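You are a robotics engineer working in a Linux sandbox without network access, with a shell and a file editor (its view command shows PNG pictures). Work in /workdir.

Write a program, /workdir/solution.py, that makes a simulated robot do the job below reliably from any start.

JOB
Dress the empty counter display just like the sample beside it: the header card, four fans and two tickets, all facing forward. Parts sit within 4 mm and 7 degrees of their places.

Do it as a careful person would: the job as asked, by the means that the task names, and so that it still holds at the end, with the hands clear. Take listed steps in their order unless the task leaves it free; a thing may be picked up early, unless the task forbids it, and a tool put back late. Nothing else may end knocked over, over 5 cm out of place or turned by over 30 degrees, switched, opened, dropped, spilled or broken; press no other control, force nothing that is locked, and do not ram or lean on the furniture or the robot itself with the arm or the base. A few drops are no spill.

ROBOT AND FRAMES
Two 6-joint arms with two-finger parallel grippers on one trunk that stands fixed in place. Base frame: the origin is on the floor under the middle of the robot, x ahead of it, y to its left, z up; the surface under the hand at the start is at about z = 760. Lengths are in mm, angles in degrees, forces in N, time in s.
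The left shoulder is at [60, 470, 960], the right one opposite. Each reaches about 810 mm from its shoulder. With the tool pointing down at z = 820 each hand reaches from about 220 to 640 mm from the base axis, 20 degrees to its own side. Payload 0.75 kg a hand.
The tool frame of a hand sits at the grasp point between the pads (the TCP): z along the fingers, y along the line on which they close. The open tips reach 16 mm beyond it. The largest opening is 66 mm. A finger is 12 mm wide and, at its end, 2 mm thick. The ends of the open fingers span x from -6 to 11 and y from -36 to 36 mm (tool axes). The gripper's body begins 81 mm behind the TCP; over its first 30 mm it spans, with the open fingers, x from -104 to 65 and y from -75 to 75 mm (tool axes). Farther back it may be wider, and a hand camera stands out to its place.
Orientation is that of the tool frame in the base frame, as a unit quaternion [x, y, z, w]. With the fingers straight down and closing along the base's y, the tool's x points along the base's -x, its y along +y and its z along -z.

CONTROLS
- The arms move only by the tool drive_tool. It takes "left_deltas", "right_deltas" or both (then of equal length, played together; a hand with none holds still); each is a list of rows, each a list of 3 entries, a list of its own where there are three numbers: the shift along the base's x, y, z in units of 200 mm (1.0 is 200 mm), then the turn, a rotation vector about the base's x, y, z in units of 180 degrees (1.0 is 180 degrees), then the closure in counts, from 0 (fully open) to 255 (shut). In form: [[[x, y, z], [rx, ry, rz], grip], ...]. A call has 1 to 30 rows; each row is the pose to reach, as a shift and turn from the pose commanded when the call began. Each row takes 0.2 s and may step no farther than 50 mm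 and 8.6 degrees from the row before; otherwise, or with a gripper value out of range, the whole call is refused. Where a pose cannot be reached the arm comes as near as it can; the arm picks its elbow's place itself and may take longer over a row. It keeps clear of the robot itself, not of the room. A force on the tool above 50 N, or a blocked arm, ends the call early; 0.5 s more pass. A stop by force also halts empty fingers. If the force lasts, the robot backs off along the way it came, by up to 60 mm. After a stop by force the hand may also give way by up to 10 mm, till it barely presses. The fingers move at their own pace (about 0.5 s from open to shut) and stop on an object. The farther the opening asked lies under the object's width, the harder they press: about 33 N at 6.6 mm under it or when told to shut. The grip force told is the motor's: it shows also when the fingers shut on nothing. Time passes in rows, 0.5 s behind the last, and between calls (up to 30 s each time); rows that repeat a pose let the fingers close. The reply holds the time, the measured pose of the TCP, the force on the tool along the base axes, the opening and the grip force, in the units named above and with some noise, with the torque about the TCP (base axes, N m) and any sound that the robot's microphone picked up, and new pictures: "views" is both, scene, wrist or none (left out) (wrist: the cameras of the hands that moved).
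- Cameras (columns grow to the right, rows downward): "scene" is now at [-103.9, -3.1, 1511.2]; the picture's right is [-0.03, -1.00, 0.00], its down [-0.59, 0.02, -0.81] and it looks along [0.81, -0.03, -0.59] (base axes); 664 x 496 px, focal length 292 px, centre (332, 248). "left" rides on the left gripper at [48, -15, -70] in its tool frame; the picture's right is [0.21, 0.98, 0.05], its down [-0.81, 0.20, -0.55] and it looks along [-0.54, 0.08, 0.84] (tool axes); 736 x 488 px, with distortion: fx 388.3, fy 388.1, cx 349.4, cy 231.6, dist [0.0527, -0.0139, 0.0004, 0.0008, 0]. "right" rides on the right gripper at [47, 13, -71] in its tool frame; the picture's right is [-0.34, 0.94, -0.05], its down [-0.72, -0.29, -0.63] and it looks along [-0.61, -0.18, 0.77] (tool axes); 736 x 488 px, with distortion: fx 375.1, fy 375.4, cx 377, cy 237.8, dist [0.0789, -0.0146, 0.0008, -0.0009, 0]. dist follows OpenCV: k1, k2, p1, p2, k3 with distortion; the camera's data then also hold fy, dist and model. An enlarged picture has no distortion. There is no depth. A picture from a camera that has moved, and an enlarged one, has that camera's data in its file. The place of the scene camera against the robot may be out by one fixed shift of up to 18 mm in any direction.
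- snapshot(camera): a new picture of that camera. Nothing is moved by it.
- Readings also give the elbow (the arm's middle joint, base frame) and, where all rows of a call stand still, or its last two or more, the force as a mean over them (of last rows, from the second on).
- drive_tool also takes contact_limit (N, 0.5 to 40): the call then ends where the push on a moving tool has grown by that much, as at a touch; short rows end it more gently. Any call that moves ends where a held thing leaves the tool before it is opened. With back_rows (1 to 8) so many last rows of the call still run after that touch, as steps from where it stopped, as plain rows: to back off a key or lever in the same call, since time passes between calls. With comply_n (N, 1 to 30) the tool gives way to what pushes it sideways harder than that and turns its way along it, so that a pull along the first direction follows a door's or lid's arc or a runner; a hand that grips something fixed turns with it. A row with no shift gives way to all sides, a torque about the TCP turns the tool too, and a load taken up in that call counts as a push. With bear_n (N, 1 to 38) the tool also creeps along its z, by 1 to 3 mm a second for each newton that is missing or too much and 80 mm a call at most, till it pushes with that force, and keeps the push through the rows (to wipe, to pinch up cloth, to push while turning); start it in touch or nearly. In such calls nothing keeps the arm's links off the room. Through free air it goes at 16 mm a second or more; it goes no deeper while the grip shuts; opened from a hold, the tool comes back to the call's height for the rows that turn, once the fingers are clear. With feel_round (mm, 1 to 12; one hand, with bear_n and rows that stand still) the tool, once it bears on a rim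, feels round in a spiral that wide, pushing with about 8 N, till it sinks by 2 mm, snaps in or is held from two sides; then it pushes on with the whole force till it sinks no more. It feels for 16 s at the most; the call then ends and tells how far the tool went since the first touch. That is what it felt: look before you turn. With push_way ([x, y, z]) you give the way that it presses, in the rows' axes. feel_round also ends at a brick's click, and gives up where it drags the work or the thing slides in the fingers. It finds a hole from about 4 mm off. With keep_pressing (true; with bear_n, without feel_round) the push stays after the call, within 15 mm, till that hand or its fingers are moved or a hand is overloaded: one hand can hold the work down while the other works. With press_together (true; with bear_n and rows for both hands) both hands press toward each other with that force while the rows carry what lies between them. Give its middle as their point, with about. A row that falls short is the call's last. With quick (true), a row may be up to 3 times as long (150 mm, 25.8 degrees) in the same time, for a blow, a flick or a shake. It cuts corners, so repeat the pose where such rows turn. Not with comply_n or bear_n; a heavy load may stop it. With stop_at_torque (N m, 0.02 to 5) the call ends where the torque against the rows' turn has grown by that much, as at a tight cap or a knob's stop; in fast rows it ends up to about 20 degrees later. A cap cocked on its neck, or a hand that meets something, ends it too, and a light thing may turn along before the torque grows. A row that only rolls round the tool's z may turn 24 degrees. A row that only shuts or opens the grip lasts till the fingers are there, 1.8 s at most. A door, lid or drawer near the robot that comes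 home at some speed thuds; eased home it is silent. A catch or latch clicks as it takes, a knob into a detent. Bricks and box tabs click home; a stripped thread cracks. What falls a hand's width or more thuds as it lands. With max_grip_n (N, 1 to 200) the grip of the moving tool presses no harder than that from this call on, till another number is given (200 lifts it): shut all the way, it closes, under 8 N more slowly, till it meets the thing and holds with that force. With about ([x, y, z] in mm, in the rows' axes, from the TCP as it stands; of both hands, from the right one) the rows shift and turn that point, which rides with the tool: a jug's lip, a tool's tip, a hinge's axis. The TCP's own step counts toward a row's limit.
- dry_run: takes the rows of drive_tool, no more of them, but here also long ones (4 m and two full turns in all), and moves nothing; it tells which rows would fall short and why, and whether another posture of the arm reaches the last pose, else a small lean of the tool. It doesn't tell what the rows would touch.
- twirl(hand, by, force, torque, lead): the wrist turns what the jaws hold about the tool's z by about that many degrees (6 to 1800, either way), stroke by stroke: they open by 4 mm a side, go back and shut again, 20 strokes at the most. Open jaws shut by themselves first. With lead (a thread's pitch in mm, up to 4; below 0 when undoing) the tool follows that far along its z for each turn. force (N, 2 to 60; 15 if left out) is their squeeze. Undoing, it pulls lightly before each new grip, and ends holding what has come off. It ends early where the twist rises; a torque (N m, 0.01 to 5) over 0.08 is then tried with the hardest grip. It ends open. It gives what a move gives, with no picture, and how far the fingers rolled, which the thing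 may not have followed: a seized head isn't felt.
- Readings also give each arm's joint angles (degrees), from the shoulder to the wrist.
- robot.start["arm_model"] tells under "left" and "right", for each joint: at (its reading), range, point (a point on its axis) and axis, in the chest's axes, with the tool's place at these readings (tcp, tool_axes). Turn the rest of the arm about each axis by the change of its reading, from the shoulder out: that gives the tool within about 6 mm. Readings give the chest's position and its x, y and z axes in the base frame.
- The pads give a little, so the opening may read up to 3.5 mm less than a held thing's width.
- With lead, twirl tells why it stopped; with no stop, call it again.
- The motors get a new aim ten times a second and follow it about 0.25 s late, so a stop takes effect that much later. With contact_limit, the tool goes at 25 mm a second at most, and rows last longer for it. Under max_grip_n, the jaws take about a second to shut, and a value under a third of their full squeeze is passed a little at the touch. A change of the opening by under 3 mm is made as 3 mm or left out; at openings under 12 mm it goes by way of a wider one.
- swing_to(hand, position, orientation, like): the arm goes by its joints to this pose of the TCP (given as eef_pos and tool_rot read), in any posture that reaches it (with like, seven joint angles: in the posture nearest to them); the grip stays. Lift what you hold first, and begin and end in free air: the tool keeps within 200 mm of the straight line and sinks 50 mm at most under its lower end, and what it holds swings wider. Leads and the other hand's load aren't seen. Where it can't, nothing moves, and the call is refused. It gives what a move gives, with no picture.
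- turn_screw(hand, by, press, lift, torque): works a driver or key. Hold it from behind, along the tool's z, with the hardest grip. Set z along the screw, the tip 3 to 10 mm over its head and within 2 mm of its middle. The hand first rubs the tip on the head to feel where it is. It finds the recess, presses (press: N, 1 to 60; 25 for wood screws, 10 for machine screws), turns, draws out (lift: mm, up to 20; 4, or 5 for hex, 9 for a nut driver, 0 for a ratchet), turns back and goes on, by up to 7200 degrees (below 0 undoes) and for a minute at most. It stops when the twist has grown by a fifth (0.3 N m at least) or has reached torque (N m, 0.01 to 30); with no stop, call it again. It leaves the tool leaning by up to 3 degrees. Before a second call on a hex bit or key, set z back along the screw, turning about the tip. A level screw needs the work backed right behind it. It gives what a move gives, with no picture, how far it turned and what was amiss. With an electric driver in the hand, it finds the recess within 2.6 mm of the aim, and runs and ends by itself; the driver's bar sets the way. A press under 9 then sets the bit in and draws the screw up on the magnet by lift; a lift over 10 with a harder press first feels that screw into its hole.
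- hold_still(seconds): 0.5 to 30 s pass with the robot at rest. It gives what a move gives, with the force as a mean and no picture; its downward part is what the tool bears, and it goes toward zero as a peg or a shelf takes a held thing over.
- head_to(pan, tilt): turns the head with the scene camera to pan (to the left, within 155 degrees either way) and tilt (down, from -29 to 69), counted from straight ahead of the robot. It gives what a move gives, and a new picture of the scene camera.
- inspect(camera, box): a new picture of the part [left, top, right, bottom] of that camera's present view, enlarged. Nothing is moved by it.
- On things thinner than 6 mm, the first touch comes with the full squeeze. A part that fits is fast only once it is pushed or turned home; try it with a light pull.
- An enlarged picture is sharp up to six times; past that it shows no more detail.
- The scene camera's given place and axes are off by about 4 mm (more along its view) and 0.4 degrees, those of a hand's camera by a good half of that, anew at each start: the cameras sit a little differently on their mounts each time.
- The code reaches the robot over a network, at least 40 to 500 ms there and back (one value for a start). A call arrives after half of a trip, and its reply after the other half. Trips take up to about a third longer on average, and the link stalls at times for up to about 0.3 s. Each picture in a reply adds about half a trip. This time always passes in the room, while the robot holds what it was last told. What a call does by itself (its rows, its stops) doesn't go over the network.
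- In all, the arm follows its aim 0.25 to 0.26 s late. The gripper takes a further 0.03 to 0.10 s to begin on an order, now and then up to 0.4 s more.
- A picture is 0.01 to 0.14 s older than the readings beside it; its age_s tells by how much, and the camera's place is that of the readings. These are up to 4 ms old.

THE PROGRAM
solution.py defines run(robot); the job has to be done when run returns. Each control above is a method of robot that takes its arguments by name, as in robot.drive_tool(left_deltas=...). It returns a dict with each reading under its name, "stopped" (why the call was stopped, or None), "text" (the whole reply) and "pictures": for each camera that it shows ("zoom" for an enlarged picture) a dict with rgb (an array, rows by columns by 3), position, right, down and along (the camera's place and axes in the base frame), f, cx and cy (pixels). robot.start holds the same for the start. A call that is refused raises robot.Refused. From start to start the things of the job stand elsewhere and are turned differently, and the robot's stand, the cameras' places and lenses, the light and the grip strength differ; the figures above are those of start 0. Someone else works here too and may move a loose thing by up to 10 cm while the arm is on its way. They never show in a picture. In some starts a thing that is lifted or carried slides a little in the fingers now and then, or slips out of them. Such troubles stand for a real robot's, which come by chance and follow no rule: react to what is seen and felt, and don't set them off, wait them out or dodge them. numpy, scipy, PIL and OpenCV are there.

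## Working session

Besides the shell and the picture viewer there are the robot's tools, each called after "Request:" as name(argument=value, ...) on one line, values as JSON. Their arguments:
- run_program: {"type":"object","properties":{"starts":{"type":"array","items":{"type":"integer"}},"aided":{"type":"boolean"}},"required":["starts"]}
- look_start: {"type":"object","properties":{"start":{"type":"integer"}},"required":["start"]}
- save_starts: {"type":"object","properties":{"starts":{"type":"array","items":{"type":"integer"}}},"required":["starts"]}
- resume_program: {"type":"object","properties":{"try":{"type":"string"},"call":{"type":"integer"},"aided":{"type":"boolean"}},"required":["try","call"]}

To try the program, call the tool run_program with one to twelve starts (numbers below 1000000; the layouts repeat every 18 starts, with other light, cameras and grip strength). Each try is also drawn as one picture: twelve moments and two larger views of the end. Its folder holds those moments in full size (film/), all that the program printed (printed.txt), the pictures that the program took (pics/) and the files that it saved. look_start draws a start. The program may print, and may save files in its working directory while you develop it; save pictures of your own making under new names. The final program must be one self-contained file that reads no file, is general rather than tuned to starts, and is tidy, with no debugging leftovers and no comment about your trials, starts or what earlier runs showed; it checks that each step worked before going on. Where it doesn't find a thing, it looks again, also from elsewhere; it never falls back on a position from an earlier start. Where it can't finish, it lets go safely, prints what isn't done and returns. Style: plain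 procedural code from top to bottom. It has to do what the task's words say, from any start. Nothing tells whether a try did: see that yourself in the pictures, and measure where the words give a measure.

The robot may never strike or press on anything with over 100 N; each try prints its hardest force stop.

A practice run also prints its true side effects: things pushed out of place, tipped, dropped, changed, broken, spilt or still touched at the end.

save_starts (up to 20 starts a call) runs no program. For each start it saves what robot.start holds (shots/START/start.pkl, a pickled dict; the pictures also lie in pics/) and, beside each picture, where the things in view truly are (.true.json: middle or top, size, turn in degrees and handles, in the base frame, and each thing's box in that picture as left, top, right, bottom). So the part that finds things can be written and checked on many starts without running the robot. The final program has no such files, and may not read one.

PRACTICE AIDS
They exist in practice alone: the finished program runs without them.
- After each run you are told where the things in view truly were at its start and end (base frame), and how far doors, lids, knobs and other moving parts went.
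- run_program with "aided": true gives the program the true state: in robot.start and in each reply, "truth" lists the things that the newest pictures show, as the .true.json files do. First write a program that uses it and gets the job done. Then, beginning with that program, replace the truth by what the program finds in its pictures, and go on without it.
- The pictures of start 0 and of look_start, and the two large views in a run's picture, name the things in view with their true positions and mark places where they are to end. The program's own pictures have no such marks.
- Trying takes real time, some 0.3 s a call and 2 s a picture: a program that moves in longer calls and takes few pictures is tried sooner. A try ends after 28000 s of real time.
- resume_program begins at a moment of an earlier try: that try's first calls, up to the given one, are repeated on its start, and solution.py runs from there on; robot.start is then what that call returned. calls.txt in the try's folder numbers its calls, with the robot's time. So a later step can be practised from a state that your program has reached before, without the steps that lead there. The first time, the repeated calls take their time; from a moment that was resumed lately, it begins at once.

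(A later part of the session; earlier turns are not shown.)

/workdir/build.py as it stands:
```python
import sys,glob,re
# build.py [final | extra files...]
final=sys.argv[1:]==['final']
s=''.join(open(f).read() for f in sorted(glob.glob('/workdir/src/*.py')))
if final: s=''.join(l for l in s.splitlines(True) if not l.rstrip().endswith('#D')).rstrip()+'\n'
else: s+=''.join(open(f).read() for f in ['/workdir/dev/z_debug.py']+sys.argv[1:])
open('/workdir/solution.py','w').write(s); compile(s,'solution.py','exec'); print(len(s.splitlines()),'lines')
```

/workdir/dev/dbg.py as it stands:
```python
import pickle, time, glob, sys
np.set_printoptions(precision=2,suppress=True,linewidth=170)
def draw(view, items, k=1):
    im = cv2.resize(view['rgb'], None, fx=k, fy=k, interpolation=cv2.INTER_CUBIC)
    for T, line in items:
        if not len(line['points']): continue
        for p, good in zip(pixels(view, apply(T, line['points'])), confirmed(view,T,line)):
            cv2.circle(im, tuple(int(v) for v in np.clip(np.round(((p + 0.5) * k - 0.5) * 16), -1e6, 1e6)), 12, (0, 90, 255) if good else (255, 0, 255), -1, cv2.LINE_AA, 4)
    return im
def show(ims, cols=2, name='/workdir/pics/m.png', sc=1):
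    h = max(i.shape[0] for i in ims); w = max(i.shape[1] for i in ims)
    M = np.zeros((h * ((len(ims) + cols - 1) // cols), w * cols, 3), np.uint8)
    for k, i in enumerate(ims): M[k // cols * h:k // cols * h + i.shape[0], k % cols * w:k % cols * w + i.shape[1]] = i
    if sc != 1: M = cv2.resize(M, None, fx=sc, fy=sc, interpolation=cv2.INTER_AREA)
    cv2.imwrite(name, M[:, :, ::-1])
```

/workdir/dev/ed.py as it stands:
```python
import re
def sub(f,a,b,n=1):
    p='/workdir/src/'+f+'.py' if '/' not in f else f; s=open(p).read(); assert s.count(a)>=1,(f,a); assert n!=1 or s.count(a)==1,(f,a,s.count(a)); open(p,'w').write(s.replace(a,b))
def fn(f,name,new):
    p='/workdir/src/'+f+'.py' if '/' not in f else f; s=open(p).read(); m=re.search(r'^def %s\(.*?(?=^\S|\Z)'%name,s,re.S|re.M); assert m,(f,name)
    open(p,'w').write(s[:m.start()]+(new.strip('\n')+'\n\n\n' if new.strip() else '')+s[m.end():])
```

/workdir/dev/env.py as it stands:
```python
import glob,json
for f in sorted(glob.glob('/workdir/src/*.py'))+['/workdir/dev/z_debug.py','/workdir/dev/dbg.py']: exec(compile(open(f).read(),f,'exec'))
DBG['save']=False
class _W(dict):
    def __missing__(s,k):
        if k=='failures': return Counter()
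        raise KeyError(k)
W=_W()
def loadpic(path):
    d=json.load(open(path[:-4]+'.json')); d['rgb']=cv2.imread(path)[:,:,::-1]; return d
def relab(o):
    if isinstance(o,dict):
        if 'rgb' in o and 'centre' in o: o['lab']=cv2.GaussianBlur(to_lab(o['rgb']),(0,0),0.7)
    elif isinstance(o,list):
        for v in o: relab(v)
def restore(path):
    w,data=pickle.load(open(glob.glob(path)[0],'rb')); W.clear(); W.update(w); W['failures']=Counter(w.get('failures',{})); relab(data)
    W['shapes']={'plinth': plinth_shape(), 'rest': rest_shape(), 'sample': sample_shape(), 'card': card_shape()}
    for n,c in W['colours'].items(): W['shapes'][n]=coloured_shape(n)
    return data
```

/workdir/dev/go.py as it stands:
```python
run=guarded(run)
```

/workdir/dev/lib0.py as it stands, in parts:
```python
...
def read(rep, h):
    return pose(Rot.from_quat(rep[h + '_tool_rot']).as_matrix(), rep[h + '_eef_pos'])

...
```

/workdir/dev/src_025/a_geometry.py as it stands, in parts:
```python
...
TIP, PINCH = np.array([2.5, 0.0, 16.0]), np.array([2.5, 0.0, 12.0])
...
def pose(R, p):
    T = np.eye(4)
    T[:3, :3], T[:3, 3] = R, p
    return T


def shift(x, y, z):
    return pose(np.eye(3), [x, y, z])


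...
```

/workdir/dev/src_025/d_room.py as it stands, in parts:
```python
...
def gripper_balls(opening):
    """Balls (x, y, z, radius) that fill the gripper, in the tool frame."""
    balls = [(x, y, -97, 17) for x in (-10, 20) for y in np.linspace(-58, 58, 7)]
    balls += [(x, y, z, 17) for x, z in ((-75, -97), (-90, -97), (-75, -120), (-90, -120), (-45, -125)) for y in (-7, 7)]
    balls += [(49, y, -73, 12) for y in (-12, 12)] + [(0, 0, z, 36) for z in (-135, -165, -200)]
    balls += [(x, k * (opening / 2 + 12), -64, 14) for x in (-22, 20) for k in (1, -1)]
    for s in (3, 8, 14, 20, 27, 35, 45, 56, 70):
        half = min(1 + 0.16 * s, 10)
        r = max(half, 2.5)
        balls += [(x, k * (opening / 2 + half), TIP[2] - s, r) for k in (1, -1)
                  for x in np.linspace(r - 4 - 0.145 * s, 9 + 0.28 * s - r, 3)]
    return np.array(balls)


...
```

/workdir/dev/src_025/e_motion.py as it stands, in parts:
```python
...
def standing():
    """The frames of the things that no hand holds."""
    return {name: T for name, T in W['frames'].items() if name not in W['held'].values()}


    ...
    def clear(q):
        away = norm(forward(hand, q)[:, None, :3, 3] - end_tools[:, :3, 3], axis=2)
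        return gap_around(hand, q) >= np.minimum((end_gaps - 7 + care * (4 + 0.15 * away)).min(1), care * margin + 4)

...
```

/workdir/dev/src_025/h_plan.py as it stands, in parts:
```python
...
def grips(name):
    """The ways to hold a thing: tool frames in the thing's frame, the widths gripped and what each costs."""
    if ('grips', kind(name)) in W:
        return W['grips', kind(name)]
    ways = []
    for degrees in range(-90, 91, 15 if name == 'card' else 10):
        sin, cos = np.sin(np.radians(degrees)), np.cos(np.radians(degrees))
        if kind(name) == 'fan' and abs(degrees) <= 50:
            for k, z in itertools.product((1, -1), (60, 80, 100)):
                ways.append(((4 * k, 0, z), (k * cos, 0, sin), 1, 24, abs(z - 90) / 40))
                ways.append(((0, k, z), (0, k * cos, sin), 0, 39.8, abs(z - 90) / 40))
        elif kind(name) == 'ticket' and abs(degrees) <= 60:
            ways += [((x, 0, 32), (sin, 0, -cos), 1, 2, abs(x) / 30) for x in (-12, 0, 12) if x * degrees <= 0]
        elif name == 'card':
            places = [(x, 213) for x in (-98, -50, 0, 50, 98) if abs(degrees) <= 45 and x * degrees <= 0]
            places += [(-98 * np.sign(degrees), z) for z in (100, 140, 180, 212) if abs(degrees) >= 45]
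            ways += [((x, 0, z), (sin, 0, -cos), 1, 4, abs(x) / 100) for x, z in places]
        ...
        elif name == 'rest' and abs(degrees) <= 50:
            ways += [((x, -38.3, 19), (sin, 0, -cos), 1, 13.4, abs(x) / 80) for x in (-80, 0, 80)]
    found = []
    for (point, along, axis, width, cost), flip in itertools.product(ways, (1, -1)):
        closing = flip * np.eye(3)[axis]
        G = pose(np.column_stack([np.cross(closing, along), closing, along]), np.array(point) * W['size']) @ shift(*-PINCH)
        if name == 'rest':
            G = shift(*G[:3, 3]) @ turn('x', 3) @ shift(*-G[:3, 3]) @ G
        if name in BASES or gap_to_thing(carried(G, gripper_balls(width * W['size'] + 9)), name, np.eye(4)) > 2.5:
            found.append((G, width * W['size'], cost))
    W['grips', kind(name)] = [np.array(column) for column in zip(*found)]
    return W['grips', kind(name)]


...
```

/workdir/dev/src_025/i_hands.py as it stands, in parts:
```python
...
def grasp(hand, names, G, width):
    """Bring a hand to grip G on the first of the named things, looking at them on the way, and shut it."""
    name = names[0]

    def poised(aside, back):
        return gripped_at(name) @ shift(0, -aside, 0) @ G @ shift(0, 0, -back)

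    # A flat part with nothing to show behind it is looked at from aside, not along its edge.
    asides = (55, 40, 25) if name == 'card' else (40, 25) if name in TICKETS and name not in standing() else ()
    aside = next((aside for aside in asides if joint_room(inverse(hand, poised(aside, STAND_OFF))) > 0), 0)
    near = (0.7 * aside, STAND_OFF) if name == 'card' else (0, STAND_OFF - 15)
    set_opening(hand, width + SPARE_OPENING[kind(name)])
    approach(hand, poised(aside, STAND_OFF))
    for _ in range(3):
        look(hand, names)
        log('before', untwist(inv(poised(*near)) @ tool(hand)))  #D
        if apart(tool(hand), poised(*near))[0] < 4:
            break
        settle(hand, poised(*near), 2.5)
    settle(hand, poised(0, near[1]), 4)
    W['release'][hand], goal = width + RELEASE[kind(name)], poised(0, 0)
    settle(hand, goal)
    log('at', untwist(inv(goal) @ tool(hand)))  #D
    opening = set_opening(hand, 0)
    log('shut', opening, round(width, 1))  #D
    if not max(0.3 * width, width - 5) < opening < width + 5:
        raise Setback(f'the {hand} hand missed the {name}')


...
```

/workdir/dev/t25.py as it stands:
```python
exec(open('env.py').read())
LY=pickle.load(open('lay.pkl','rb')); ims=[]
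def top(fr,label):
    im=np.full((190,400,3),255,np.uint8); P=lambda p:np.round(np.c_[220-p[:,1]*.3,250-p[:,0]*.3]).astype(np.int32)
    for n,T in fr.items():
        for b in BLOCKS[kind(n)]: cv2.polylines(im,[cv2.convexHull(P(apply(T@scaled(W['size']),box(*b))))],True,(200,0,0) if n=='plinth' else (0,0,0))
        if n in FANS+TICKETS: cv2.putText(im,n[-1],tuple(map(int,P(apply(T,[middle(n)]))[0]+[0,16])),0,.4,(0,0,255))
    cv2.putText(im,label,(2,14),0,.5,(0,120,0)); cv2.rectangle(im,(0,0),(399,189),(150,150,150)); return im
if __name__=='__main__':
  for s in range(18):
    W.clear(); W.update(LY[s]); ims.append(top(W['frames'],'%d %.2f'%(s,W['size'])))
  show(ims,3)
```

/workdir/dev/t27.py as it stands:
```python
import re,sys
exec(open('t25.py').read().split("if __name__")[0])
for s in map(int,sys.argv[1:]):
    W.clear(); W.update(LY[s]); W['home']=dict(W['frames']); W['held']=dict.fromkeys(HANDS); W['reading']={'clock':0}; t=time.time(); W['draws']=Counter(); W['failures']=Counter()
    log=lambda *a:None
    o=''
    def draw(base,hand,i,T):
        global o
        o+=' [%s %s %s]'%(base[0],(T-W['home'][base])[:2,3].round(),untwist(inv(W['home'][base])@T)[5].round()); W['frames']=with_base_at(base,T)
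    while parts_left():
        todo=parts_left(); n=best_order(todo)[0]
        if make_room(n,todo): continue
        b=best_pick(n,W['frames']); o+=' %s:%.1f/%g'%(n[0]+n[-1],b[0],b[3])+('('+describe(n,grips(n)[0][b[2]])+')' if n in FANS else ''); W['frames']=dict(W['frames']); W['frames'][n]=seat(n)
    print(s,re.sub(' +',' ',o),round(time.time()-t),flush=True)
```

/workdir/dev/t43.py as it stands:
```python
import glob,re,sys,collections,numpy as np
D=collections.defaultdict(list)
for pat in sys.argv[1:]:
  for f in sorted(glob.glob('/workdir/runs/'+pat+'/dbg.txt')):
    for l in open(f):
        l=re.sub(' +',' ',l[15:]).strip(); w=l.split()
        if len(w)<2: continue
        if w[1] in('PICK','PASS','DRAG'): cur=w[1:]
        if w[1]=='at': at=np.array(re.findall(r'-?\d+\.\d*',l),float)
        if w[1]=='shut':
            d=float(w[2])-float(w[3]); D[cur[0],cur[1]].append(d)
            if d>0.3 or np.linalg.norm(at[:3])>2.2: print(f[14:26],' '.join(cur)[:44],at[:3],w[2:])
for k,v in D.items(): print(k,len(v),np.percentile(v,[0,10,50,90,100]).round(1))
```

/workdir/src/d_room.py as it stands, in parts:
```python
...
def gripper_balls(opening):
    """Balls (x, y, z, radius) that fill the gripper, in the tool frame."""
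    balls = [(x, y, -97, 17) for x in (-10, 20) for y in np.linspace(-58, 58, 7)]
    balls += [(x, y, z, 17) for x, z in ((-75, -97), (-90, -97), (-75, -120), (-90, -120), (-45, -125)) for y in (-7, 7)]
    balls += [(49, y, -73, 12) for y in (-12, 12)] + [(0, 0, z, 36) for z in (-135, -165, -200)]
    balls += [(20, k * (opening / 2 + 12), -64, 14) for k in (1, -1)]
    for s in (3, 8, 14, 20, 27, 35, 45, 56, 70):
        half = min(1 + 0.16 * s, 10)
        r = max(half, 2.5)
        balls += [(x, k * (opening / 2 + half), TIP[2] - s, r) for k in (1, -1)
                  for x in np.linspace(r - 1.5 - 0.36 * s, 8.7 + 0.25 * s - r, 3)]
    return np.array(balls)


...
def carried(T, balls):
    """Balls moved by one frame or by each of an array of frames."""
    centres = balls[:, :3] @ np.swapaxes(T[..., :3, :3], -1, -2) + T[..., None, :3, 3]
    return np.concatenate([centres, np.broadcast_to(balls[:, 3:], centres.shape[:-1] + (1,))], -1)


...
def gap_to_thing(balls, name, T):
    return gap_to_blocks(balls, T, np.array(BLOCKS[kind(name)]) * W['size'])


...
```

```bash
cd /workdir/dev && export OMP_NUM_THREADS=1 OPENBLAS_NUM_THREADS=1 && diff -r ../src src_025 && echo same && python3 - <<'EOF'
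exec(open('/workdir/dev/ed.py').read())
sub('d_room',"balls += [(x, k * (opening / 2 + 12), -64, 14) for x in (-22, 20) for k in (1, -1)]","balls += [(20, k * (opening / 2 + 12), -64, 14) for k in (1, -1)]")
sub('d_room',"np.linspace(r - 4 - 0.145 * s, 9 + 0.28 * s - r, 3)","np.linspace(r - 1.5 - 0.36 * s, 8.7 + 0.25 * s - r, 3)")
EOF
cat > t44.py <<'EOF'
exec(open('env.py').read())
for size in (0.93,1.0,1.07):
  W.clear(); W['size']=size
  print('size',size)
  for ax,w,pt,al in (('A',24,lambda k,z:(4*k,0,z),lambda k,c,s:(k*c,0,s)),('B',39.8,lambda k,z:(0,k,z),lambda k,c,s:(0,k*c,s))):
    for z in (60,78,93,100):
      for flip in (1,-1):
        o=''
        for d in range(-50,51,10):
            s,c=np.sin(np.radians(d)),np.cos(np.radians(d)); closing=flip*np.eye(3)[1 if ax=='A' else 0]; along=al(1,c,s)
            G=pose(np.column_stack([np.cross(closing, along), closing, along]), np.array(pt(1,z))*size)@shift(*-PINCH)
            o+=' %5.1f'%gap_to_thing(carried(G, gripper_balls(w*size+9)),'fan 1',np.eye(4))
        print(ax,z,'^' if G[2,0]>0 else 'v',o)
EOF
python3 t44.py
```

```text
same
size 0.93
A 60 v   -7.8   1.6   3.5   3.5   3.5   3.5   3.5   3.5   3.5   3.5   3.5
A 60 ^  -14.4  -6.5   3.5   3.5   3.5   3.5   3.5   3.5   3.5   3.5   3.5
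A 78 v  -12.0  -5.8   2.1   3.5   3.5   3.5   3.5   3.5   3.5   3.5   3.5
A 78 ^   -8.4  -2.7   3.5   3.5   3.5   3.5   3.5   3.5   3.5   3.5   3.5
A 93 v  -12.2 -10.7  -6.1  -1.2   3.5   3.5   3.5   3.5   3.5   1.5  -3.4
A 93 ^  -12.2  -9.6  -5.2   0.2   3.5   3.5   3.5   3.5   3.5   3.5   3.5
A 100 v  -12.2 -12.2  -8.5  -4.3  -0.8   3.2   3.5   3.5   3.5   0.9  -9.8
A 100 ^  -12.2 -12.2  -7.1  -3.6  -0.1   3.5   3.5   3.5   3.5   3.5   3.5
B 60 ^  -17.7  -5.6   3.4   3.4   3.4   3.4   3.4   3.4   3.4   3.4   3.4
B 60 v   -2.7   3.4   3.4   3.4   3.4   3.4   3.4   3.4   3.4   3.4   3.4
B 78 ^   -4.4  -5.0   3.4   3.4   3.4   3.4   3.4   3.4   3.4   3.4   3.4
B 78 v   -3.0  -1.7   3.4   3.4   3.4   3.4   3.4   3.4   3.4   3.4   3.4
B 93 ^   -3.0  -2.9  -0.1   3.4   3.4   3.4   3.4   3.4   3.4   3.4   3.4
B 93 v   -3.0  -3.0  -1.9   3.4   3.4   3.4   3.4   3.4   3.4   3.4  -1.0
B 100 ^   -3.0  -3.0  -2.6   1.6   3.4   3.4   3.4   3.4   3.4   3.4   3.4
B 100 v   -3.0  -3.0  -3.0  -0.2   3.4   3.4   3.4   3.4   3.4   3.4  -4.8
size 1.0
A 60 v   -5.3   3.4   3.5   3.5   3.5   3.5   3.5   3.5   3.5   3.5   3.5
A 60 ^  -17.0  -8.8   3.5   3.5   3.5   3.5   3.5   3.5   3.5   3.5   3.5
A 78 v  -13.5  -3.8   3.0   3.5   3.5   3.5   3.5   3.5   3.5   3.5   3.5
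A 78 ^  -11.0  -3.1   3.5   3.5   3.5   3.5   3.5   3.5   3.5   3.5   3.5
A 93 v  -13.5 -11.3  -5.8  -0.9   3.5   3.5   3.5   3.5   3.5  -0.8 -10.0
A 93 ^  -13.5  -8.7  -4.3   0.7   3.5   3.5   3.5   3.5   3.5   3.5   3.5
A 100 v  -13.5 -13.5  -9.1  -3.9  -0.2   3.5   3.5   3.5   3.5  -0.8 -12.0
A 100 ^  -13.5 -11.6  -6.9  -3.3   0.9   3.5   3.5   3.5   3.5   3.5   3.5
B 60 ^  -19.0  -7.8   3.4   3.4   3.4   3.4   3.4   3.4   3.4   3.4   3.4
B 60 v   -0.4   0.6   3.4   3.4   3.4   3.4   3.4   3.4   3.4   3.4   3.4
B 78 ^  -11.0  -7.8   3.4   3.4   3.4   3.4   3.4   3.4   3.4   3.4   3.4
B 78 v   -3.6  -0.4   3.4   3.4   3.4   3.4   3.4   3.4   3.4   3.4   3.4
B 93 ^   -4.2  -3.2   1.2   3.4   3.4   3.4   3.4   3.4   3.4   3.4   3.4
B 93 v   -3.6  -3.6  -0.6   3.4   3.4   3.4   3.4   3.4   3.4   3.4  -5.7
B 100 ^   -3.6  -3.6  -3.4   1.5   3.4   3.4   3.4   3.4   3.4   3.4   3.4
B 100 v   -3.6  -3.6  -3.6  -0.8   3.4   3.4   3.4   3.4   3.4   3.4  -6.0
size 1.07
A 60 v   -6.9  -3.8   3.5   3.5   3.5   3.5   3.5   3.5   3.5   3.5   3.5
A 60 ^  -24.0 -11.0   3.5   3.5   3.5   3.5   3.5   3.5   3.5   3.5   3.5
A 78 v  -14.8  -6.0   3.5   3.5   3.5   3.5   3.5   3.5   3.5  -0.3  -0.5
A 78 ^  -17.6  -9.3   3.5   3.5   3.5   3.5   3.5   3.5   3.5   3.5   3.5
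A 93 v  -14.8 -13.5  -6.0   0.2   3.5   3.5   3.5   3.5   3.5  -2.5 -12.8
A 93 ^  -14.8 -10.9  -2.6   1.9   3.5   3.5   3.5   3.5   3.5   3.5   3.5
A 100 v  -14.8 -13.9  -9.4  -5.5  -0.8   3.5   3.5   3.5   3.5  -2.5 -12.8
A 100 ^  -14.8 -12.8  -8.5  -4.7   0.6   3.5   3.5   3.5   3.5   3.5   3.5
B 60 ^  -24.0  -9.9   3.4   3.4   3.4   3.4   3.4   3.4   3.4   3.4   3.4
B 60 v   -3.5  -7.4   3.4   3.4   3.4   3.4   3.4   3.4   3.4   3.4   3.4
B 78 ^  -17.6  -9.9   3.4   3.4   3.4   3.4   3.4   3.4   3.4   3.4   3.4
B 78 v   -4.2  -2.3   3.4   3.4   3.4   3.4   3.4   3.4   3.4   3.4   0.6
B 93 ^   -5.8  -5.9   0.1   3.4   3.4   3.4   3.4   3.4   3.4   3.4   3.4
B 93 v   -4.2  -4.2  -2.3   3.4   3.4   3.4   3.4   3.4   3.4   3.4  -6.9
B 100 ^   -4.3  -4.2  -2.8   2.2   3.4   3.4   3.4   3.4   3.4   3.4   3.4
B 100 v   -4.2  -4.2  -4.0  -0.2   3.4   3.4   3.4   3.4   3.4   3.4  -6.9
```

```bash
cd /workdir/dev && export OMP_NUM_THREADS=1 OPENBLAS_NUM_THREADS=1 && python3 - <<'EOF'
exec(open('/workdir/dev/ed.py').read())
sub('h_plan',"(60, 80, 100)","(60, 78, 95)")
sub('h_plan',"gripper_balls(width * W['size'] + 9)), name, np.eye(4)) > 2.5","gripper_balls(width * W['size'] + 12)), name, np.eye(4)) > 4")
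EOF
sed -i 's/w\*size+9/w*size+12/; s/(60,78,93,100)/(60,78,95)/; s/(0.93,1.0,1.07)/(0.95,1.05)/' t44.py; python3 t44.py
cat > t45.py <<'EOF'
exec(open('env.py').read())
for size in (0.93,1.0,1.07):
  W.clear(); W['size']=size
  print([len(grips(n)[0]) for n in ('fan 1','card','ticket 1')])
EOF
python3 t45.py; (seq 0 17 | xargs -P 3 -n 1 python3 t27.py | sort -n > plan_new.txt); cat plan_new.txt
```

```text
size 0.95
A 60 v   -6.4   2.2   5.0   5.0   5.0   5.0   5.0   5.0   5.0   5.0   5.0
A 60 ^  -14.8  -7.2   5.0   5.0   5.0   5.0   5.0   5.0   5.0   5.0   5.0
A 78 v  -11.1  -5.1   2.2   5.0   5.0   5.0   5.0   5.0   5.0   5.0   5.0
A 78 ^   -8.9  -2.4   4.9   5.0   5.0   5.0   5.0   5.0   5.0   5.0   5.0
A 95 v  -11.1 -11.1  -6.6  -2.3   3.0   5.0   5.0   5.0   5.0   0.4  -7.2
A 95 ^  -11.1 -10.1  -5.8  -1.0   4.4   5.0   5.0   5.0   5.0   5.0   5.0
B 60 ^  -18.0  -6.2   4.9   4.9   4.9   4.9   4.9   4.9   4.9   4.9   4.9
B 60 v   -0.9   4.9   4.9   4.9   4.9   4.9   4.9   4.9   4.9   4.9   4.9
B 78 ^   -6.3  -6.1   4.9   4.9   4.9   4.9   4.9   4.9   4.9   4.9   4.9
B 78 v   -1.7  -0.2   4.9   4.9   4.9   4.9   4.9   4.9   4.9   4.9   4.9
B 95 ^   -1.7  -1.7  -0.0   4.9   4.9   4.9   4.9   4.9   4.9   4.9   4.9
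B 95 v   -1.7  -1.7  -1.3   3.2   4.9   4.9   4.9   4.9   4.9   4.9  -3.8
size 1.05
A 60 v   -6.4  -1.8   5.0   5.0   5.0   5.0   5.0   5.0   5.0   5.0   5.0
A 60 ^  -22.0 -10.4   4.8   5.0   5.0   5.0   5.0   5.0   5.0   5.0   5.0
A 78 v  -12.9  -5.4   4.1   5.0   5.0   5.0   5.0   5.0   5.0   1.1   1.1
A 78 ^  -15.7  -7.5   4.8   5.0   5.0   5.0   5.0   5.0   5.0   5.0   5.0
A 95 v  -12.9 -12.9  -6.6  -2.2   3.5   5.0   5.0   5.0   5.0  -2.0 -12.6
A 95 ^  -12.9 -10.3  -5.2  -0.5   5.0   5.0   5.0   5.0   5.0   5.0   5.0
B 60 ^  -22.0  -9.3   4.9   4.9   4.9   4.9   4.9   4.9   4.9   4.9   4.9
B 60 v   -1.3  -5.1   4.9   4.9   4.9   4.9   4.9   4.9   4.9   4.9   4.9
B 78 ^  -15.7  -9.3   4.9   4.9   4.9   4.9   4.9   4.9   4.9   4.9   4.9
B 78 v   -2.5  -0.6   4.9   4.9   4.9   4.9   4.9   4.9   4.9   4.9   2.2
B 95 ^   -4.0  -2.5   0.7   4.9   4.9   4.9   4.9   4.9   4.9   4.9   4.9
B 95 v   -2.5  -2.5  -0.8   4.7   4.9   4.9   4.9   4.9   4.9   4.9  -6.6
[194, 100, 54]
[192, 100, 54]
[190, 100, 54]
0  [p [-38. 21.] 6.0] t2:10.1/5 t1:5.7/0 [r [-38. 21.] -12.0] f4:10.7/0(A95/20^) f3:3.5/-12(A78/-20v) cd:5.6/0 f1:8.4/24(A95/-10^) f2:5.6/0(A60/0^) 56
1  t2:3.6/2 t1:4.8/0 f4:0.3/0(A78/-20v) f3:0.5/0(A78/-20v) f2:4.3/-12(A78/-20v) cd:4.8/0 f1:5.9/0(A60/0^) 33
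2  t1:2.4/2 t2:2.5/3.5 f3:2.9/0(A78/50v) f4:6.2/0(A95/-10^) cd:1.0/0 f1:2.9/0(A78/40^) f2:5.1/0(A78/50v) 32
3  t1:1.6/2 t2:1.2/2 f1:3.4/0(A60/0^) f2:3.9/0(A60/-20^) f3:4.0/0(A95/0^) cd:2.2/0 f4:6.0/0(A95/-10^) 35
4  t1:8.4/5 t2:5.4/5 [r [ -2. -22.] 24.0] f3:3.5/0(A60/10^) f1:6.0/0(A95/-10^) f2:6.8/0(A78/50v) cd:8.9/0 f4:7.0/0(A95/-10^) 39
5  t2:8.9/5 t1:7.1/2 [r [0. 0.] -24.0] f4:0.9/0(A78/-20v) cd:4.9/0 f2:6.0/0(A95/0v) f1:7.7/0(A78/40^) f3:5.8/0(A60/10v) 37
6  t1:4.5/0 t2:5.4/2 f4:0.3/0(A78/-20v) [r [-23. -36.] -18.0] f3:0.7/0(A78/-30^) cd:3.9/0 f1:6.0/0(A95/-10^) f2:4.8/0(A60/10^) 36
7  [p [-38. 21.] 18.0] t2:7.1/3.5 f4:6.2/0(A60/0^) f3:5.8/-12(A60/-20v) t1:4.9/0 f2:0.3/0(A78/-20^) cd:4.3/0 f1:0.6/0(A78/-30^) 49
8  [p [-23. -36.] -6.0] t1:5.2/2 t2:4.0/2 [r [-3. 43.] -24.0] cd:1.6/0 f1:6.3/0(A95/-10^) f3:3.4/0(A60/0^) f2:6.9/0(A78/40^) f4:9.1/-12(A60/50v) 53
9  [p [-43. 0.] 12.0] t1:5.2/2 t2:3.4/2 [r [0. 0.] -24.0] cd:4.9/0 f2:6.5/0(A78/-30^) f4:6.0/0(A95/-10^) f3:4.9/0(A60/20v) f1:8.8/24(A95/0v) 55
10  t2:3.6/0 t1:4.5/0 f4:0.4/0(A78/-20v) f3:3.0/-12(A78/-30^) f1:7.0/0(A95/-10^) cd:5.2/0 f2:7.5/0(A95/-10^) 31
11  cd:1.1/0 t1:5.1/0 t2:1.9/0 f1:3.8/0(A60/30^) f3:3.5/0(A78/40^) f2:8.4/0(A95/-10^) f4:3.8/0(A60/40^) 22
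12  t1:3.6/2 t2:2.8/3.5 cd:1.0/0 f1:4.2/0(A60/10v) f3:4.3/0(A60/0^) f2:5.4/0(A78/50v) f4:3.5/0(A95/-10^) 34
13  t1:7.1/0 t2:3.3/2 cd:10.6/0 f1:6.0/0(A95/10v) f3:6.8/0(A95/-10^) f2:8.6/0(A95/-10^) f4:4.4/0(A60/50v) 31
14  [p [-43. 0.] 12.0] t1:8.0/0 t2:9.5/5 [r [ -2. -22.] -24.0] cd:3.9/0 f2:6.0/0(A95/-10^) f1:10.5/-12(A78/50v) f4:3.2/0(A78/40^) f3:8.7/12(A95/0^) 52
15  t1:4.3/0 t2:3.3/2 f3:1.4/0(A78/-30v) cd:10.3/0 f4:4.5/0(A95/20^) f1:3.0/0(A78/30^) f2:6.9/0(A78/40^) 36
16  t1:6.0/2 t2:7.2/3.5 f2:5.1/0(A60/30v) cd:6.0/0 f4:3.4/0(A60/10v) f1:7.7/0(A78/40^) f3:7.5/0(A78/40^) 32
17  t1:4.5/0 t2:5.5/2 f4:0.3/0(A78/-20v) cd:5.1/0 f2:6.0/0(A95/-10^) f1:7.5/0(A95/-10^) f3:5.2/0(A60/10v) 20
```

```bash
cd /workdir/dev && python3 - <<'EOF'
exec(open('/workdir/dev/ed.py').read())
sub('i_hands',"< opening < width + 5:","< opening < width + (4 if name in standing() else 1):")
EOF
python3 t43.py '02[45]_start*' | tail -40; ls ../runs | tail -15; grep -h -B6 -A8 SETBACK ../runs/024_start*/dbg.txt | cut -c1-170 | head -70
```

```text
024_start113 PASS card 4.1 99,211/-90^ -98,212/45^ [ 3.9  -1.31 -2.18] ['2.9', '3.8']
024_start113 PICK fan 1 6.9 right A100/-10v -12 [-0.53 -0.22 -0.54] ['23.7', '22.9']
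024_start116 DRAG ('rest', 'right') [-43.04 -1.7 0.02 -0. [-0.13  0.24  0.58] ['16.0', '14.4']
024_start116 PASS fan 3 2.8 A77/18v B100/-20v [-1.07 -0.41  0.2 ] ['43.9', '42.8']
024_start116 PICK fan 4 5.2 left A60/20v -12 [-0.3   0.38  0.16] ['28.3', '25.8']
024_start116 PICK fan 2 3.2 left A80/-40v -12 [ 1.05  2.33 -3.35] ['33.1', '25.8']
024_start116 PICK fan 2 3.4 left A80/-40v -12 [ 1.32  2.31 -3.  ] ['31.4', '25.8']
024_start116 PICK fan 2 3.3 left A80/-40v -12 [ 1.83  2.29 -2.57] ['32.8', '25.8']
024_start116 PICK fan 2 3.9 left A80/-40v 0 [ 3.1   2.09 -4.83] ['25.1', '25.8']
024_start116 PICK fan 1 7.1 left A80/-40v 0 [ 4.83  3.31 -2.76] ['25.1', '25.8']
024_start118 PASS fan 1 6.0 A100/1^ A60/20v [ 1.76 -2.85  0.77] ['23.4', '24.4']
024_start118 PICK fan 2 6.9 left A80/30v 0 [-2.47  2.43 -2.46] ['23.6', '24.4']
024_start118 PASS fan 2 6.6 A81/30v B100/-20v [ 1.09 -0.24  0.11] ['41.9', '40.5']
024_start120 PICK fan 1 3.4 right A80/30v 0 [2.48 2.42 2.15] ['22.8', '23.4']
024_start120 PASS fan 1 2.8 A78/29v B100/-20v [-0.03  0.1   0.21] ['39.4', '38.8']
024_start120 PASS fan 3 3.7 A60/0^ B100/-10v [ 1.62  1.97 -0.18] ['38.4', '38.8']
024_start121 PASS fan 1 2.8 A61/11v B100/-20v [-2.69 -1.47 -2.83] ['41.6', '40.0']
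024_start121 PASS fan 2 7.6 A79/20v B100/-20v [-0.07  0.23  0.39] ['40.6', '40.0']
024_start123 PICK fan 2 0.6 left A80/-40v 0 [ 3.62  3.61 -3.9 ] ['24.9', '25.3']
024_start123 PICK fan 2 1.1 left A80/-40v 0 [ 3.27  3.6  -3.67] ['24.9', '25.3']
025_start124 PASS fan 1 7.3 A80/40^ B100/-20v [-0.85  0.08  0.39] ['41.3', '37.8']
025_start124 PASS fan 3 7.3 A80/30v B100/-20v [ 0.43 -0.85 -0.67] ['38.7', '37.8']
025_start132 PASS ticket 1 4.0 13,32/-60v -12,32/30v [3.06 1.04 0.77] ['1.1', '2.1']
025_start132 PASS card 6.0 -94,209/90v 0,213/-30^ [-0.97 -0.46  2.51] ['3.2', '4.1']
025_start132 PASS card 3.5 -1,210/-30^ -50,213/45v [1.97 0.17 3.28] ['3.2', '4.1']
025_start132 PICK fan 1 6.2 left A80/-10^ 0 [ 1.53 -1.67  2.54] ['24.1', '24.7']
025_start132 PASS fan 1 2.8 B59/50^ B100/-20v [-2.18  0.97  1.5 ] ['43.9', '41.0']
025_start132 PICK fan 2 4.2 right A100/-10v 0 [-0.65 -1.28  2.53] ['24.1', '24.7']
025_start132 PICK fan 4 7.5 left A80/30v 0 [ 1.2  -1.89  3.02] ['24.1', '24.7']
025_start133 PICK fan 3 2.5 left A60/-30v 12 [-1.    0.38 -0.14] ['23.8', '23.2']
025_start135 DRAG ('rest', 'right') [ -0.11 -0.49 -0. -0. [-0.69  0.72 -0.71] ['15.7', '14.3']
025_start135 PICK fan 1 6.3 right A60/40v 12 [ 0.01 -0.56 -0.25] ['26.2', '25.7']
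('PICK', 'ticket') 26 [-1.  -0.7 -0.5 -0.2 -0.2]
('PASS', 'ticket') 16 [-1.  -0.6 -0.5 -0.2 -0.2]
('DRAG', "('rest',") 3 [1.4 1.4 1.4 1.6 1.6]
('PICK', 'fan') 57 [-1.2 -0.8 -0.6  0.7  7.3]
('PASS', 'fan') 52 [-1.2 -0.8 -0.4  0.9  3.5]
('PICK', 'card') 14 [-1.2 -1.1 -0.9 -0.8 -0.8]
('PASS', 'card') 12 [-1.2 -1.  -0.9 -0.8 -0.8]
('DRAG', "('plinth',") 4 [-0.7 -0.7 -0.7 -0.6 -0.6]
022_start9
023_start9
024_start113
024_start116
024_start118
024_start120
024_start121
024_start123
025_start124
025_start125
025_start127
025_start132
025_start133
025_start135
025_start137
 678  108  661 #86 access rest [0.32]
 679  108  661 #86 PICK fan 2 5.7 left A60/-50v -12
 683  109  671 #86   fit l/f2 0.70(414) | f2 0.69
 683  109  671 #87 before [ 16.16 -22.34 -29.84   0.62   1.32   0.08]
 685  109  674 #87   fit l/f2 0.70(510) | f2 0.62
 685  109  674 #88 before [-1.05 -1.69  0.29  0.12  0.68  0.28]
 689  109  679 #88 SETBACK the left hand is held up
 696  109  689 #88 near plinth 0.68
 696  109  689 #88   fit  | ph 0.87 f3 0.78 f4 0.81 t1 1.00 t2 0.97
 697  109  689 #89 near rest 0.53
 697  109  689 #89   fit s/rt 0.78(514) s/cd 0.98(901) | rt 0.77 cd 0.98
 698  110  689 #90 near fan 1 0.61
 698  110  689 #90   fit s/f1 0.87(414) | f1 0.81
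 699  110  689 #91 near fan 2 0.47
 699  110  689 #91   fit s/f2 0.82(399) | f2 0.82
--
 664  121  652 #90   fit l/f2 0.66(447) | f2 0.52
 664  121  652 #91 before [10.7  -3.37 -9.52  0.28  1.65 -0.15]
 665  121  654 #91   fit l/f2 0.72(381) | f2 0.64
 665  121  654 #92 before [-0.54 -0.13  0.11  0.52  0.3   0.76]
 669  121  658 #92 at [ 1.05  2.33 -3.35 -0.5  -0.23 -0.52]
 670  121  660 #92 shut 33.1 25.8
 670  121  660 #92 SETBACK the left hand missed the fan 2
 676  121  670 #92 near plinth 0.64
 676  122  670 #92   fit  | ph 0.83 f3 0.79 f4 0.84 t1 1.00 t2 1.00
 677  122  670 #93 near rest 0.49
 677  122  670 #93   fit s/rt 0.82(486) s/cd 1.00(893) | rt 0.80 cd 1.00
 678  122  670 #94 near fan 1 0.6
 678  122  670 #94   fit s/f1 0.85(414) | f1 0.82
 679  122  670 #95 near fan 2 0.42
 679  122  670 #95   fit s/f2 0.81(438) | f2 0.76
--
 685  123  680 #96   fit l/f2 0.67(451) | f2 0.57
 685  123  680 #97 before [13.61 -3.65 -8.78  0.57  1.31 -0.06]
 687  123  682 #97   fit l/f2 0.78(330) | f2 0.77
 687  123  682 #98 before [-0.19 -0.85  1.52  0.69  0.12  0.53]
 690  123  687 #98 at [ 1.32  2.31 -3.   -0.56  0.03 -0.55]
 691  123  688 #98 shut 31.4 25.8
 691  123  688 #98 SETBACK the left hand missed the fan 2
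 697  123  698 #98 near plinth 0.64
 698  124  698 #98   fit  | ph 0.84 f3 0.77 f4 0.83 t1 0.96 t2 1.00
 698  124  698 #99 near rest 0.49
 698  124  698 #99   fit s/rt 0.82(484) s/cd 1.00(895) | rt 0.81 cd 1.00
 699  124  698 #100 near fan 1 0.6
 699  124  698 #100   fit s/f1 0.84(414) | f1 0.82
 699  124  698 #101 near fan 2 0.44
 700  124  698 #101   fit s/f2 0.82(439) | f2 0.76
--
 705  125  708 #102   fit l/f2 0.63(458) | f2 0.50
 705  125  708 #103 before [ 11.46  -3.65 -10.92   0.5    0.84  -0.06]
 707  125  710 #103   fit l/f2 0.73(380) | f2 0.70
 707  125  710 #104 before [-0.25 -1.29  1.76  0.36  0.43  0.7 ]
 710  125  715 #104 at [ 1.83  2.29 -2.57 -0.37  0.02 -0.82]
 712  125  716 #104 shut 32.8 25.8
 712  125  716 #104 SETBACK the left hand missed the fan 2
 719  125  727 #104 near plinth 0.64
 720  125  727 #104   fit  | ph 0.83 f3 0.78 f4 0.83 t1 1.00 t2 1.00
 721  126  727 #105 near rest 0.49
 721  126  727 #105   fit s/rt 0.83(482) s/cd 1.00(895) | rt 0.81 cd 1.00
 721  126  727 #106 near fan 1 0.6
 721  126  727 #106   fit s/f1 0.85(414) | f1 0.83
 722  126  727 #107 near fan 2 0.43
 722  126  727 #107   fit s/f2 0.83(434) | f2 0.79
--
 794  132  809 #118 before [ -7.15 -15.11   0.77   0.03  -0.25   0.8 ]
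 795  132  811 #118   fit r/cd 0.74(137) r/rt 0.97(203) | cd 0.49 rt 0.95
 795  132  811 #119 before [-0.9  -0.3   1.71  0.22 -0.15  0.17]
 797  132  815 #119 at [ 0.67  0.36 -0.13 -0.21 -0.08  0.19]
 798  132  816 #119 shut 3.4 4.3
 801  132  819 #119 STOP stopped in row 8 (right hand): the held thing left the tool; the commanded pose is now the measured one []
```

```bash
cd /workdir/dev && grep -H -B3 -A1 'left the tool' ../runs/0*/dbg.txt | grep -E 'STOP|PICK|shut' | cut -c1-170
```

```text
../runs/022_start11/dbg.txt: 825  102  706 #103 STOP stopped in row 12 (right hand): the held thing left the tool; the commanded pose is now the measured one []
../runs/024_start116/dbg.txt- 798  132  816 #119 shut 3.4 4.3
../runs/024_start116/dbg.txt: 801  132  819 #119 STOP stopped in row 8 (right hand): the held thing left the tool; the commanded pose is now the measured one []
../runs/024_start120/dbg.txt- 524  104  483 #70 shut 22.8 23.4
../runs/024_start120/dbg.txt: 526  104  486 #70 STOP stopped in row 8 (right hand): the held thing left the tool; the commanded pose is now the measured one []
../runs/024_start123/dbg.txt- 462   98  424 #61 shut 24.9 25.3
../runs/024_start123/dbg.txt: 463   98  427 #61 STOP stopped in row 8 (left hand): the held thing left the tool; the commanded pose is now the measured one []
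../runs/025_start132/dbg.txt- 741  105  684 #90 shut 43.9 41.0
../runs/025_start132/dbg.txt: 742  105  686 #90 STOP stopped in row 2 (left hand): the held thing left the tool; the commanded pose is now the measured one []
```

```bash
cd /workdir && python3 build.py dev/go.py && cat src/c_edges.py
```

```text
1960 lines
# ---------------------------------------------------------------- matching shapes to the edges in a picture


def to_lab(rgb):
    rgb = np.asarray(rgb, np.float32) / 255
    return cv2.cvtColor(rgb.reshape(-1, 1, 3), cv2.COLOR_RGB2Lab).reshape(rgb.shape)


def make_view(picture, camera):
    """A picture freed of distortion, with the camera's frame as it was read."""
    rgb = np.ascontiguousarray(picture['rgb'], np.uint8)
    f, centre = picture['f'], np.array([picture['cx'], picture['cy']]) - 0.5
    if picture.get('dist') is not None:
        plain = np.array([[f, 0, centre[0]], [0, f, centre[1]], [0, 0, 1]])
        lens = plain.copy()
        lens[1, 1] = picture.get('fy', f)
        maps = cv2.initUndistortRectifyMap(lens, np.asarray(picture['dist'], float), None, plain,
                                           rgb.shape[1::-1], cv2.CV_32FC1)
        rgb = cv2.remap(rgb, *maps, cv2.INTER_CUBIC, borderMode=cv2.BORDER_REPLICATE)
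    axes = Rotation.from_matrix(np.column_stack([picture['right'], picture['down'], picture['along']])).as_matrix()
    return {'camera': camera, 'rgb': rgb, 'lab': cv2.GaussianBlur(to_lab(rgb), (0, 0), 0.7), 'f': f,
            'centre': centre, 'size': np.array(rgb.shape[1::-1]), 'read': pose(axes, picture['position'])}


def pixels(view, points):
    """Where points given in the camera's frame fall in the picture."""
    return view['centre'] + view['f'] * points[..., :2] / np.maximum(points[..., 2:], 1.0)


def normals(view, T, points, directions):
    d = pixels(view, apply(T, points + 0.1 * directions)) - pixels(view, apply(T, points))
    return d[:, ::-1] * [1, -1] / (norm(d, axis=1)[:, None] + 1e-12)


def cast(bodies, rays, up):
    """Depth and rough colour seen along rays (x/z, y/z); bodies are pairs of solids and their frame in the camera."""
    depth = np.full(len(rays), np.inf)
    rgb = np.tile(np.array(BENCH_COLOUR, float), (len(rays), 1))
    directions = np.column_stack([rays, np.ones(len(rays))])
    for solids, T in bodies:
        back = inv(T)
        own_up = unit(back[:3, :3] @ up)
        for s in solids:
            corners = apply(T, s['points'])
            if corners[:, 2].max() < 1:
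                continue
            near = np.arange(len(rays))
            if corners[:, 2].min() > 1:
                flat = corners[:, :2] / corners[:, 2:]
                (x0, y0), (x1, y1) = flat.min(0), flat.max(0)
                near = np.flatnonzero((rays[:, 0] >= x0) & (rays[:, 0] <= x1) & (rays[:, 1] >= y0) & (rays[:, 1] <= y1))
            if not len(near):
                continue
            faces = s['planes'][:, :3]
            slope = directions[near] @ (faces @ back[:3, :3]).T + 1e-12
            t = -(faces @ back[:3, 3] + s['planes'][:, 3]) / slope
            entries = np.where(slope < 0, t, -np.inf)
            entry = entries.max(1)
            hit = (entry < np.where(slope > 0, t, np.inf).min(1)) & (entry > 0) & (entry < depth[near])
            light = np.clip(faces[entries.argmax(1)[hit]] @ own_up, -0.3, 1)[:, None]
            depth[near[hit]] = entry[hit]
            rgb[near[hit]] = s['colour'] + light * (s['lit'] - s['colour'])
    return depth, rgb


def outline(view, solids, T, others=(), gap=5.0, margin=0):
    """Points on those edges of a shape that should show in the view, with the change of colour across each.

    High above the bench the background is unknown; there the change is given as zero, and any edge will do.
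    """
    a = np.concatenate([s['points'][s['edges'][:, 0]] for s in solids])
    b = np.concatenate([s['points'][s['edges'][:, 1]] for s in solids])
    counts = np.minimum(norm(pixels(view, apply(T, a)) - pixels(view, apply(T, b)), axis=1) / gap + 0.6, 200).astype(int)
    edge = np.repeat(np.arange(len(a)), counts)
    along = (np.arange(len(edge)) - np.repeat(np.cumsum(counts) - counts, counts) + 0.5) / counts[edge]
    points = a[edge] + (b - a)[edge] * along[:, None]
    directions = (b - a)[edge] / norm((b - a)[edge], axis=1)[:, None]
    ahead = apply(T, points)
    uv = pixels(view, ahead)
    inside = (ahead[:, 2] > 15) & (uv > 2 - margin).all(1) & (uv < view['size'] - 3 + margin).all(1)
    points, directions, distance, uv = points[inside], directions[inside], ahead[inside, 2], uv[inside]
    if not len(points):
        return {'points': points, 'directions': directions, 'steps': points}
    across = 0.4 * normals(view, T, points, directions)
    rays = (np.concatenate([uv + across, uv - across]) - view['centre']) / view['f']
    depth, rgb = cast([(solids, T), *others], rays, view['read'][2, :3])
    sides = to_lab(np.nan_to_num(rgb)).reshape(2, -1, 3)
    steps = sides[0] - sides[1]
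    unknown = np.isinf(depth).reshape(2, -1).any(0) & (apply(view['read'] @ T, points)[:, 2] > W['level'] + 70)
    shown = (~np.isnan(rgb[:, 0]).reshape(2, -1).any(0) & (unknown | (norm(steps, axis=1) > 11))
             & (np.abs(depth.reshape(2, -1).min(0) - distance) < 4 * distance / view['f'] + 0.5))
    steps = steps * (~unknown / (norm(steps, axis=1) + 1e-6))[:, None]
    return {'points': points[shown], 'directions': directions[shown], 'steps': steps[shown]}


def thinned(line, count):
    keep = np.unique(np.linspace(0, len(line['points']) - 1, min(count, len(line['points']))).astype(int))
    return {key: values[keep] for key, values in line.items()}


def nearest_edges(view, T, line, reach):
    """For each outline point: its normal, and the weight and offset of the best like edge along it."""
    uv = pixels(view, apply(T, line['points']))
    n = normals(view, T, line['points'], line['directions'])
    offsets = np.arange(-np.ceil(2 * reach) - 2, np.ceil(2 * reach) + 3) / 2
    profile = 0
    for aside in (-1.5, 0, 1.5):
        at = ((uv + aside * n[:, ::-1] * [1, -1])[:, None] + offsets[:, None] * n[:, None]).astype(np.float32)
        profile += cv2.remap(view['lab'], at[..., 0], at[..., 1], cv2.INTER_LINEAR, borderMode=cv2.BORDER_REPLICATE) / 3
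    change = profile[:, 2:] - profile[:, :-2]
    slope = np.where(line['steps'].any(1)[:, None], np.einsum('nkc,nc->nk', change, line['steps']), norm(change, axis=2) - 1.5)
    before, here, after, offsets = slope[:, :-2], slope[:, 1:-1], slope[:, 2:], offsets[2:-2]
    weight = np.where((here >= before) & (here > after) & (here > 1.5), here / (np.abs(here) + 5), 0)
    best = np.arange(len(uv)), (weight * np.exp(-0.7 * (offsets / reach) ** 2)).argmax(1)
    peak = 0.25 * (before - after)[best] / np.minimum((before - 2 * here + after)[best], -1e-6)
    return n, weight[best], offsets[best[1]] + np.clip(peak, -0.25, 0.25)


def confirmed(view, T, line):
    """Which outline points lie on a like edge of the picture."""
    _, weight, offset = nearest_edges(view, T, line, 2)
    return (weight > 0.27) & (np.abs(offset) < 1.2)


def edge_field(view, cell):
    """The picture's colour gradients, of bounded length, and their direction without sign, in cells of so many pixels."""
    if ('field', cell) not in view:
        soft = cv2.GaussianBlur(view['lab'], (0, 0), 0.5 * cell)
        x, y = (cv2.Sobel(soft, cv2.CV_32F, k, 1 - k)[::cell, ::cell] for k in (1, 0))
        length = np.sqrt((x * x + y * y).sum(2, keepdims=True)) + 1e-6
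        unsigned = 0.8 * np.dstack([(x * x - y * y).sum(2), (2 * x * y).sum(2)]) / length
        view['field', cell] = np.dstack([x, y, unsigned]) / (length + 40 / cell ** 0.5)
    return view['field', cell]


def wanted_gradients(view, T, line):
    """For each outline point, what the edge field should hold there."""
    x, y = normals(view, T, line['points'], line['directions']).T[..., None]
    unknown = ~line['steps'].any(1)[:, None]
    return np.hstack([x * line['steps'], y * line['steps'], unknown * (x * x - y * y), unknown * 2 * x * y]).astype(np.float32)


def fit_map(view, T, line, reach, cell):
    """How well an outline fits when shifted in the picture by up to reach pixels, cell by cell."""
    field, r = edge_field(view, cell), int(np.ceil(reach / cell))
    at = np.round(pixels(view, apply(T, line['points'])) / cell).astype(int)
    total = np.zeros((2 * r + 1, 2 * r + 1), np.float32)
    rows, columns = field.shape[:2]
    for (u, v), gradient in zip(at.tolist(), wanted_gradients(view, T, line)):
        u0, u1, v0, v1 = max(u - r, 0), min(u + r + 1, columns), max(v - r, 0), min(v + r + 1, rows)
        if u0 < u1 and v0 < v1:
            total[v0 - v + r:v1 - v + r, u0 - u + r:u1 - u + r] += field[v0:v1, u0:u1] @ gradient
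    return total / max(len(at), 1)


def fit_shifted(view, T, line, shifts, cell):
    """How well an outline fits after each of some shifts in space, given in the camera's axes."""
    field = edge_field(view, cell)
    at = np.round(pixels(view, apply(T, line['points']) + shifts[:, None]) / cell).astype(int)
    within = np.clip(at, 0, np.array(field.shape[1::-1]) - 1)
    fits = np.einsum('snc,nc->sn', field[within[..., 1], within[..., 0]], wanted_gradients(view, T, line))
    return (fits * (at == within).all(-1)).mean(1)


def slide(view, T, line, reach, cell):
    """The shift in the picture, within reach pixels, at which an outline fits best, and its score."""
    scores = fit_map(view, T, line, reach, cell)
    v, u = np.unravel_index(scores.argmax(), scores.shape)
    return (np.array([u, v]) - len(scores) // 2) * cell, scores.max()


def refine(items, frames, x, spread, reaches):
    """Adjust parameters x, expected within spread of zero, till the outlines lie on the pictures' edges.

    items are pairs of a view and an outline; frames(x) gives for each the shape's frame in the camera.
    """
    x, prior = np.array(x, float), 1 / np.square(spread)
    for reach in reaches:
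        now = np.array(frames(x))
        change = np.stack([(np.array(frames(x + d)) - now)[:, :3] * 1e3 for d in 1e-3 * np.eye(len(x))], -1)
        slopes, offsets, weights = [], [], []
        for (view, line), T, dT in zip(items, now, change):
            n, weight, offset = nearest_edges(view, T, line, reach)
            p = apply(T, line['points'])
            sideways = np.column_stack([n, -(n * p[:, :2]).sum(1) / p[:, 2]]) * view['f'] / p[:, 2:]
            lever = sideways[:, :, None] * np.column_stack([line['points'], np.ones(len(p))])[:, None]
            slopes.append(lever.reshape(-1, 12) @ dT.reshape(12, -1))
            offsets.append(offset)
            weights.append(weight)
        slopes, offsets, weights = np.concatenate(slopes), np.concatenate(offsets), np.concatenate(weights)
        step = np.zeros(len(x))
        for width in reach / np.arange(1.0, 5.0):
            trust = 0.3 * weights / (1 + ((offsets - slopes @ step) / width) ** 2) ** 1.5
            information = slopes.T @ (slopes * trust[:, None]) + np.diag(prior)
            step = np.linalg.solve(information, slopes.T @ (trust * offsets) - x * prior)
        x += step
    return x


def on_level(view, camera, uv, z):
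    """The point at height z that shows at a pixel."""
    ray = camera[:3, :3] @ np.r_[(uv - view['centre']) / view['f'], 1]
    return camera[:3, 3] + ray * (z - camera[2, 3]) / ray[2]


def distinct(places, count):
    """The best few of a list of (score, position, yaw, size) that differ from each other."""
    kept = []
    for place in sorted(places, key=lambda p: -p[0]):
        if len(kept) < count and all(norm(place[1] - p[1]) > 12 or abs((place[2] - p[2] + 180) % 360 - 180) > 10 for p in kept):
            kept.append(place)
    return kept


def scan(view, camera, solids, stance, level, yaws, sizes):
    """Search a view for a shape that stands on the bench in a given stance, turned by one of the yaws.

    Returns the likeliest places, each as (score, frame, size).
    """
    def seen_at(at, yaw, size):
        return inv(camera) @ shift(*at) @ turn('z', yaw) @ scaled(size) @ stance

    def slid(line, at, yaw, size, reach, cell):
        offset, score = slide(view, seen_at(at, yaw, size), line, reach, cell)
        return score, on_level(view, camera, pixels(view, apply(inv(camera), at)) + offset, level), yaw, size

    anchors = [on_level(view, camera, np.array([u, v]), level)
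               for u in range(64, view['size'][0] + 32, 120) for v in range(64, view['size'][1] + 32, 120)]
    rough, closer, places = [], [], []
    for yaw in yaws:
        line = thinned(outline(view, solids, seen_at(np.mean(anchors, axis=0), yaw, 1), margin=300), 120)
        rough += [slid(line, anchor, yaw, size, 64, 4) for anchor in anchors for size in sizes]
    for _, at, yaw, size in distinct(rough, 8):
        line = thinned(outline(view, solids, seen_at(at, yaw, size), margin=300), 200)
        for step in (2.5, 1.5, 0.8):
            trials = [(yaw + d, size + k) for d in (-step, 0, step) for k in (-step / 150, 0, step / 150)
                      if min(sizes) - 0.012 < size + k < max(sizes) + 0.012]
            score, at, yaw, size = max((slid(line, at, *trial, 16, 2) for trial in trials), key=lambda p: p[0])
        closer.append((score, at, yaw, size))
    for _, at, yaw, size in distinct(closer, 3):
        def frames(x):
            return [seen_at(at + [x[0], x[1], 0], yaw + x[2], size + x[3] / 100)]

        line = outline(view, solids, frames(np.zeros(4))[0], margin=300)
        x = refine([(view, line)], frames, np.zeros(4), [10, 10, 5, 1], (5, 4, 3, 2, 2))
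        T = frames(x)[0]
        size += x[3] / 100
        places.append((slide(view, T, line, 0, 2)[1] * confirmed(view, T, line).mean(), camera @ T @ scaled(1 / size), size))
    return places


def colour_at(view, T, points, skipped):
    """The colour of the picture at points of a shape, leaving out the palest share of them."""
    u, v = np.clip(np.round(pixels(view, apply(T, points))), 0, view['size'] - 1).astype(int).T
    strength = norm(view['lab'][v, u, 1:], axis=1)
    return np.median(view['rgb'][v, u][strength >= np.quantile(strength, skipped)], axis=0)
```

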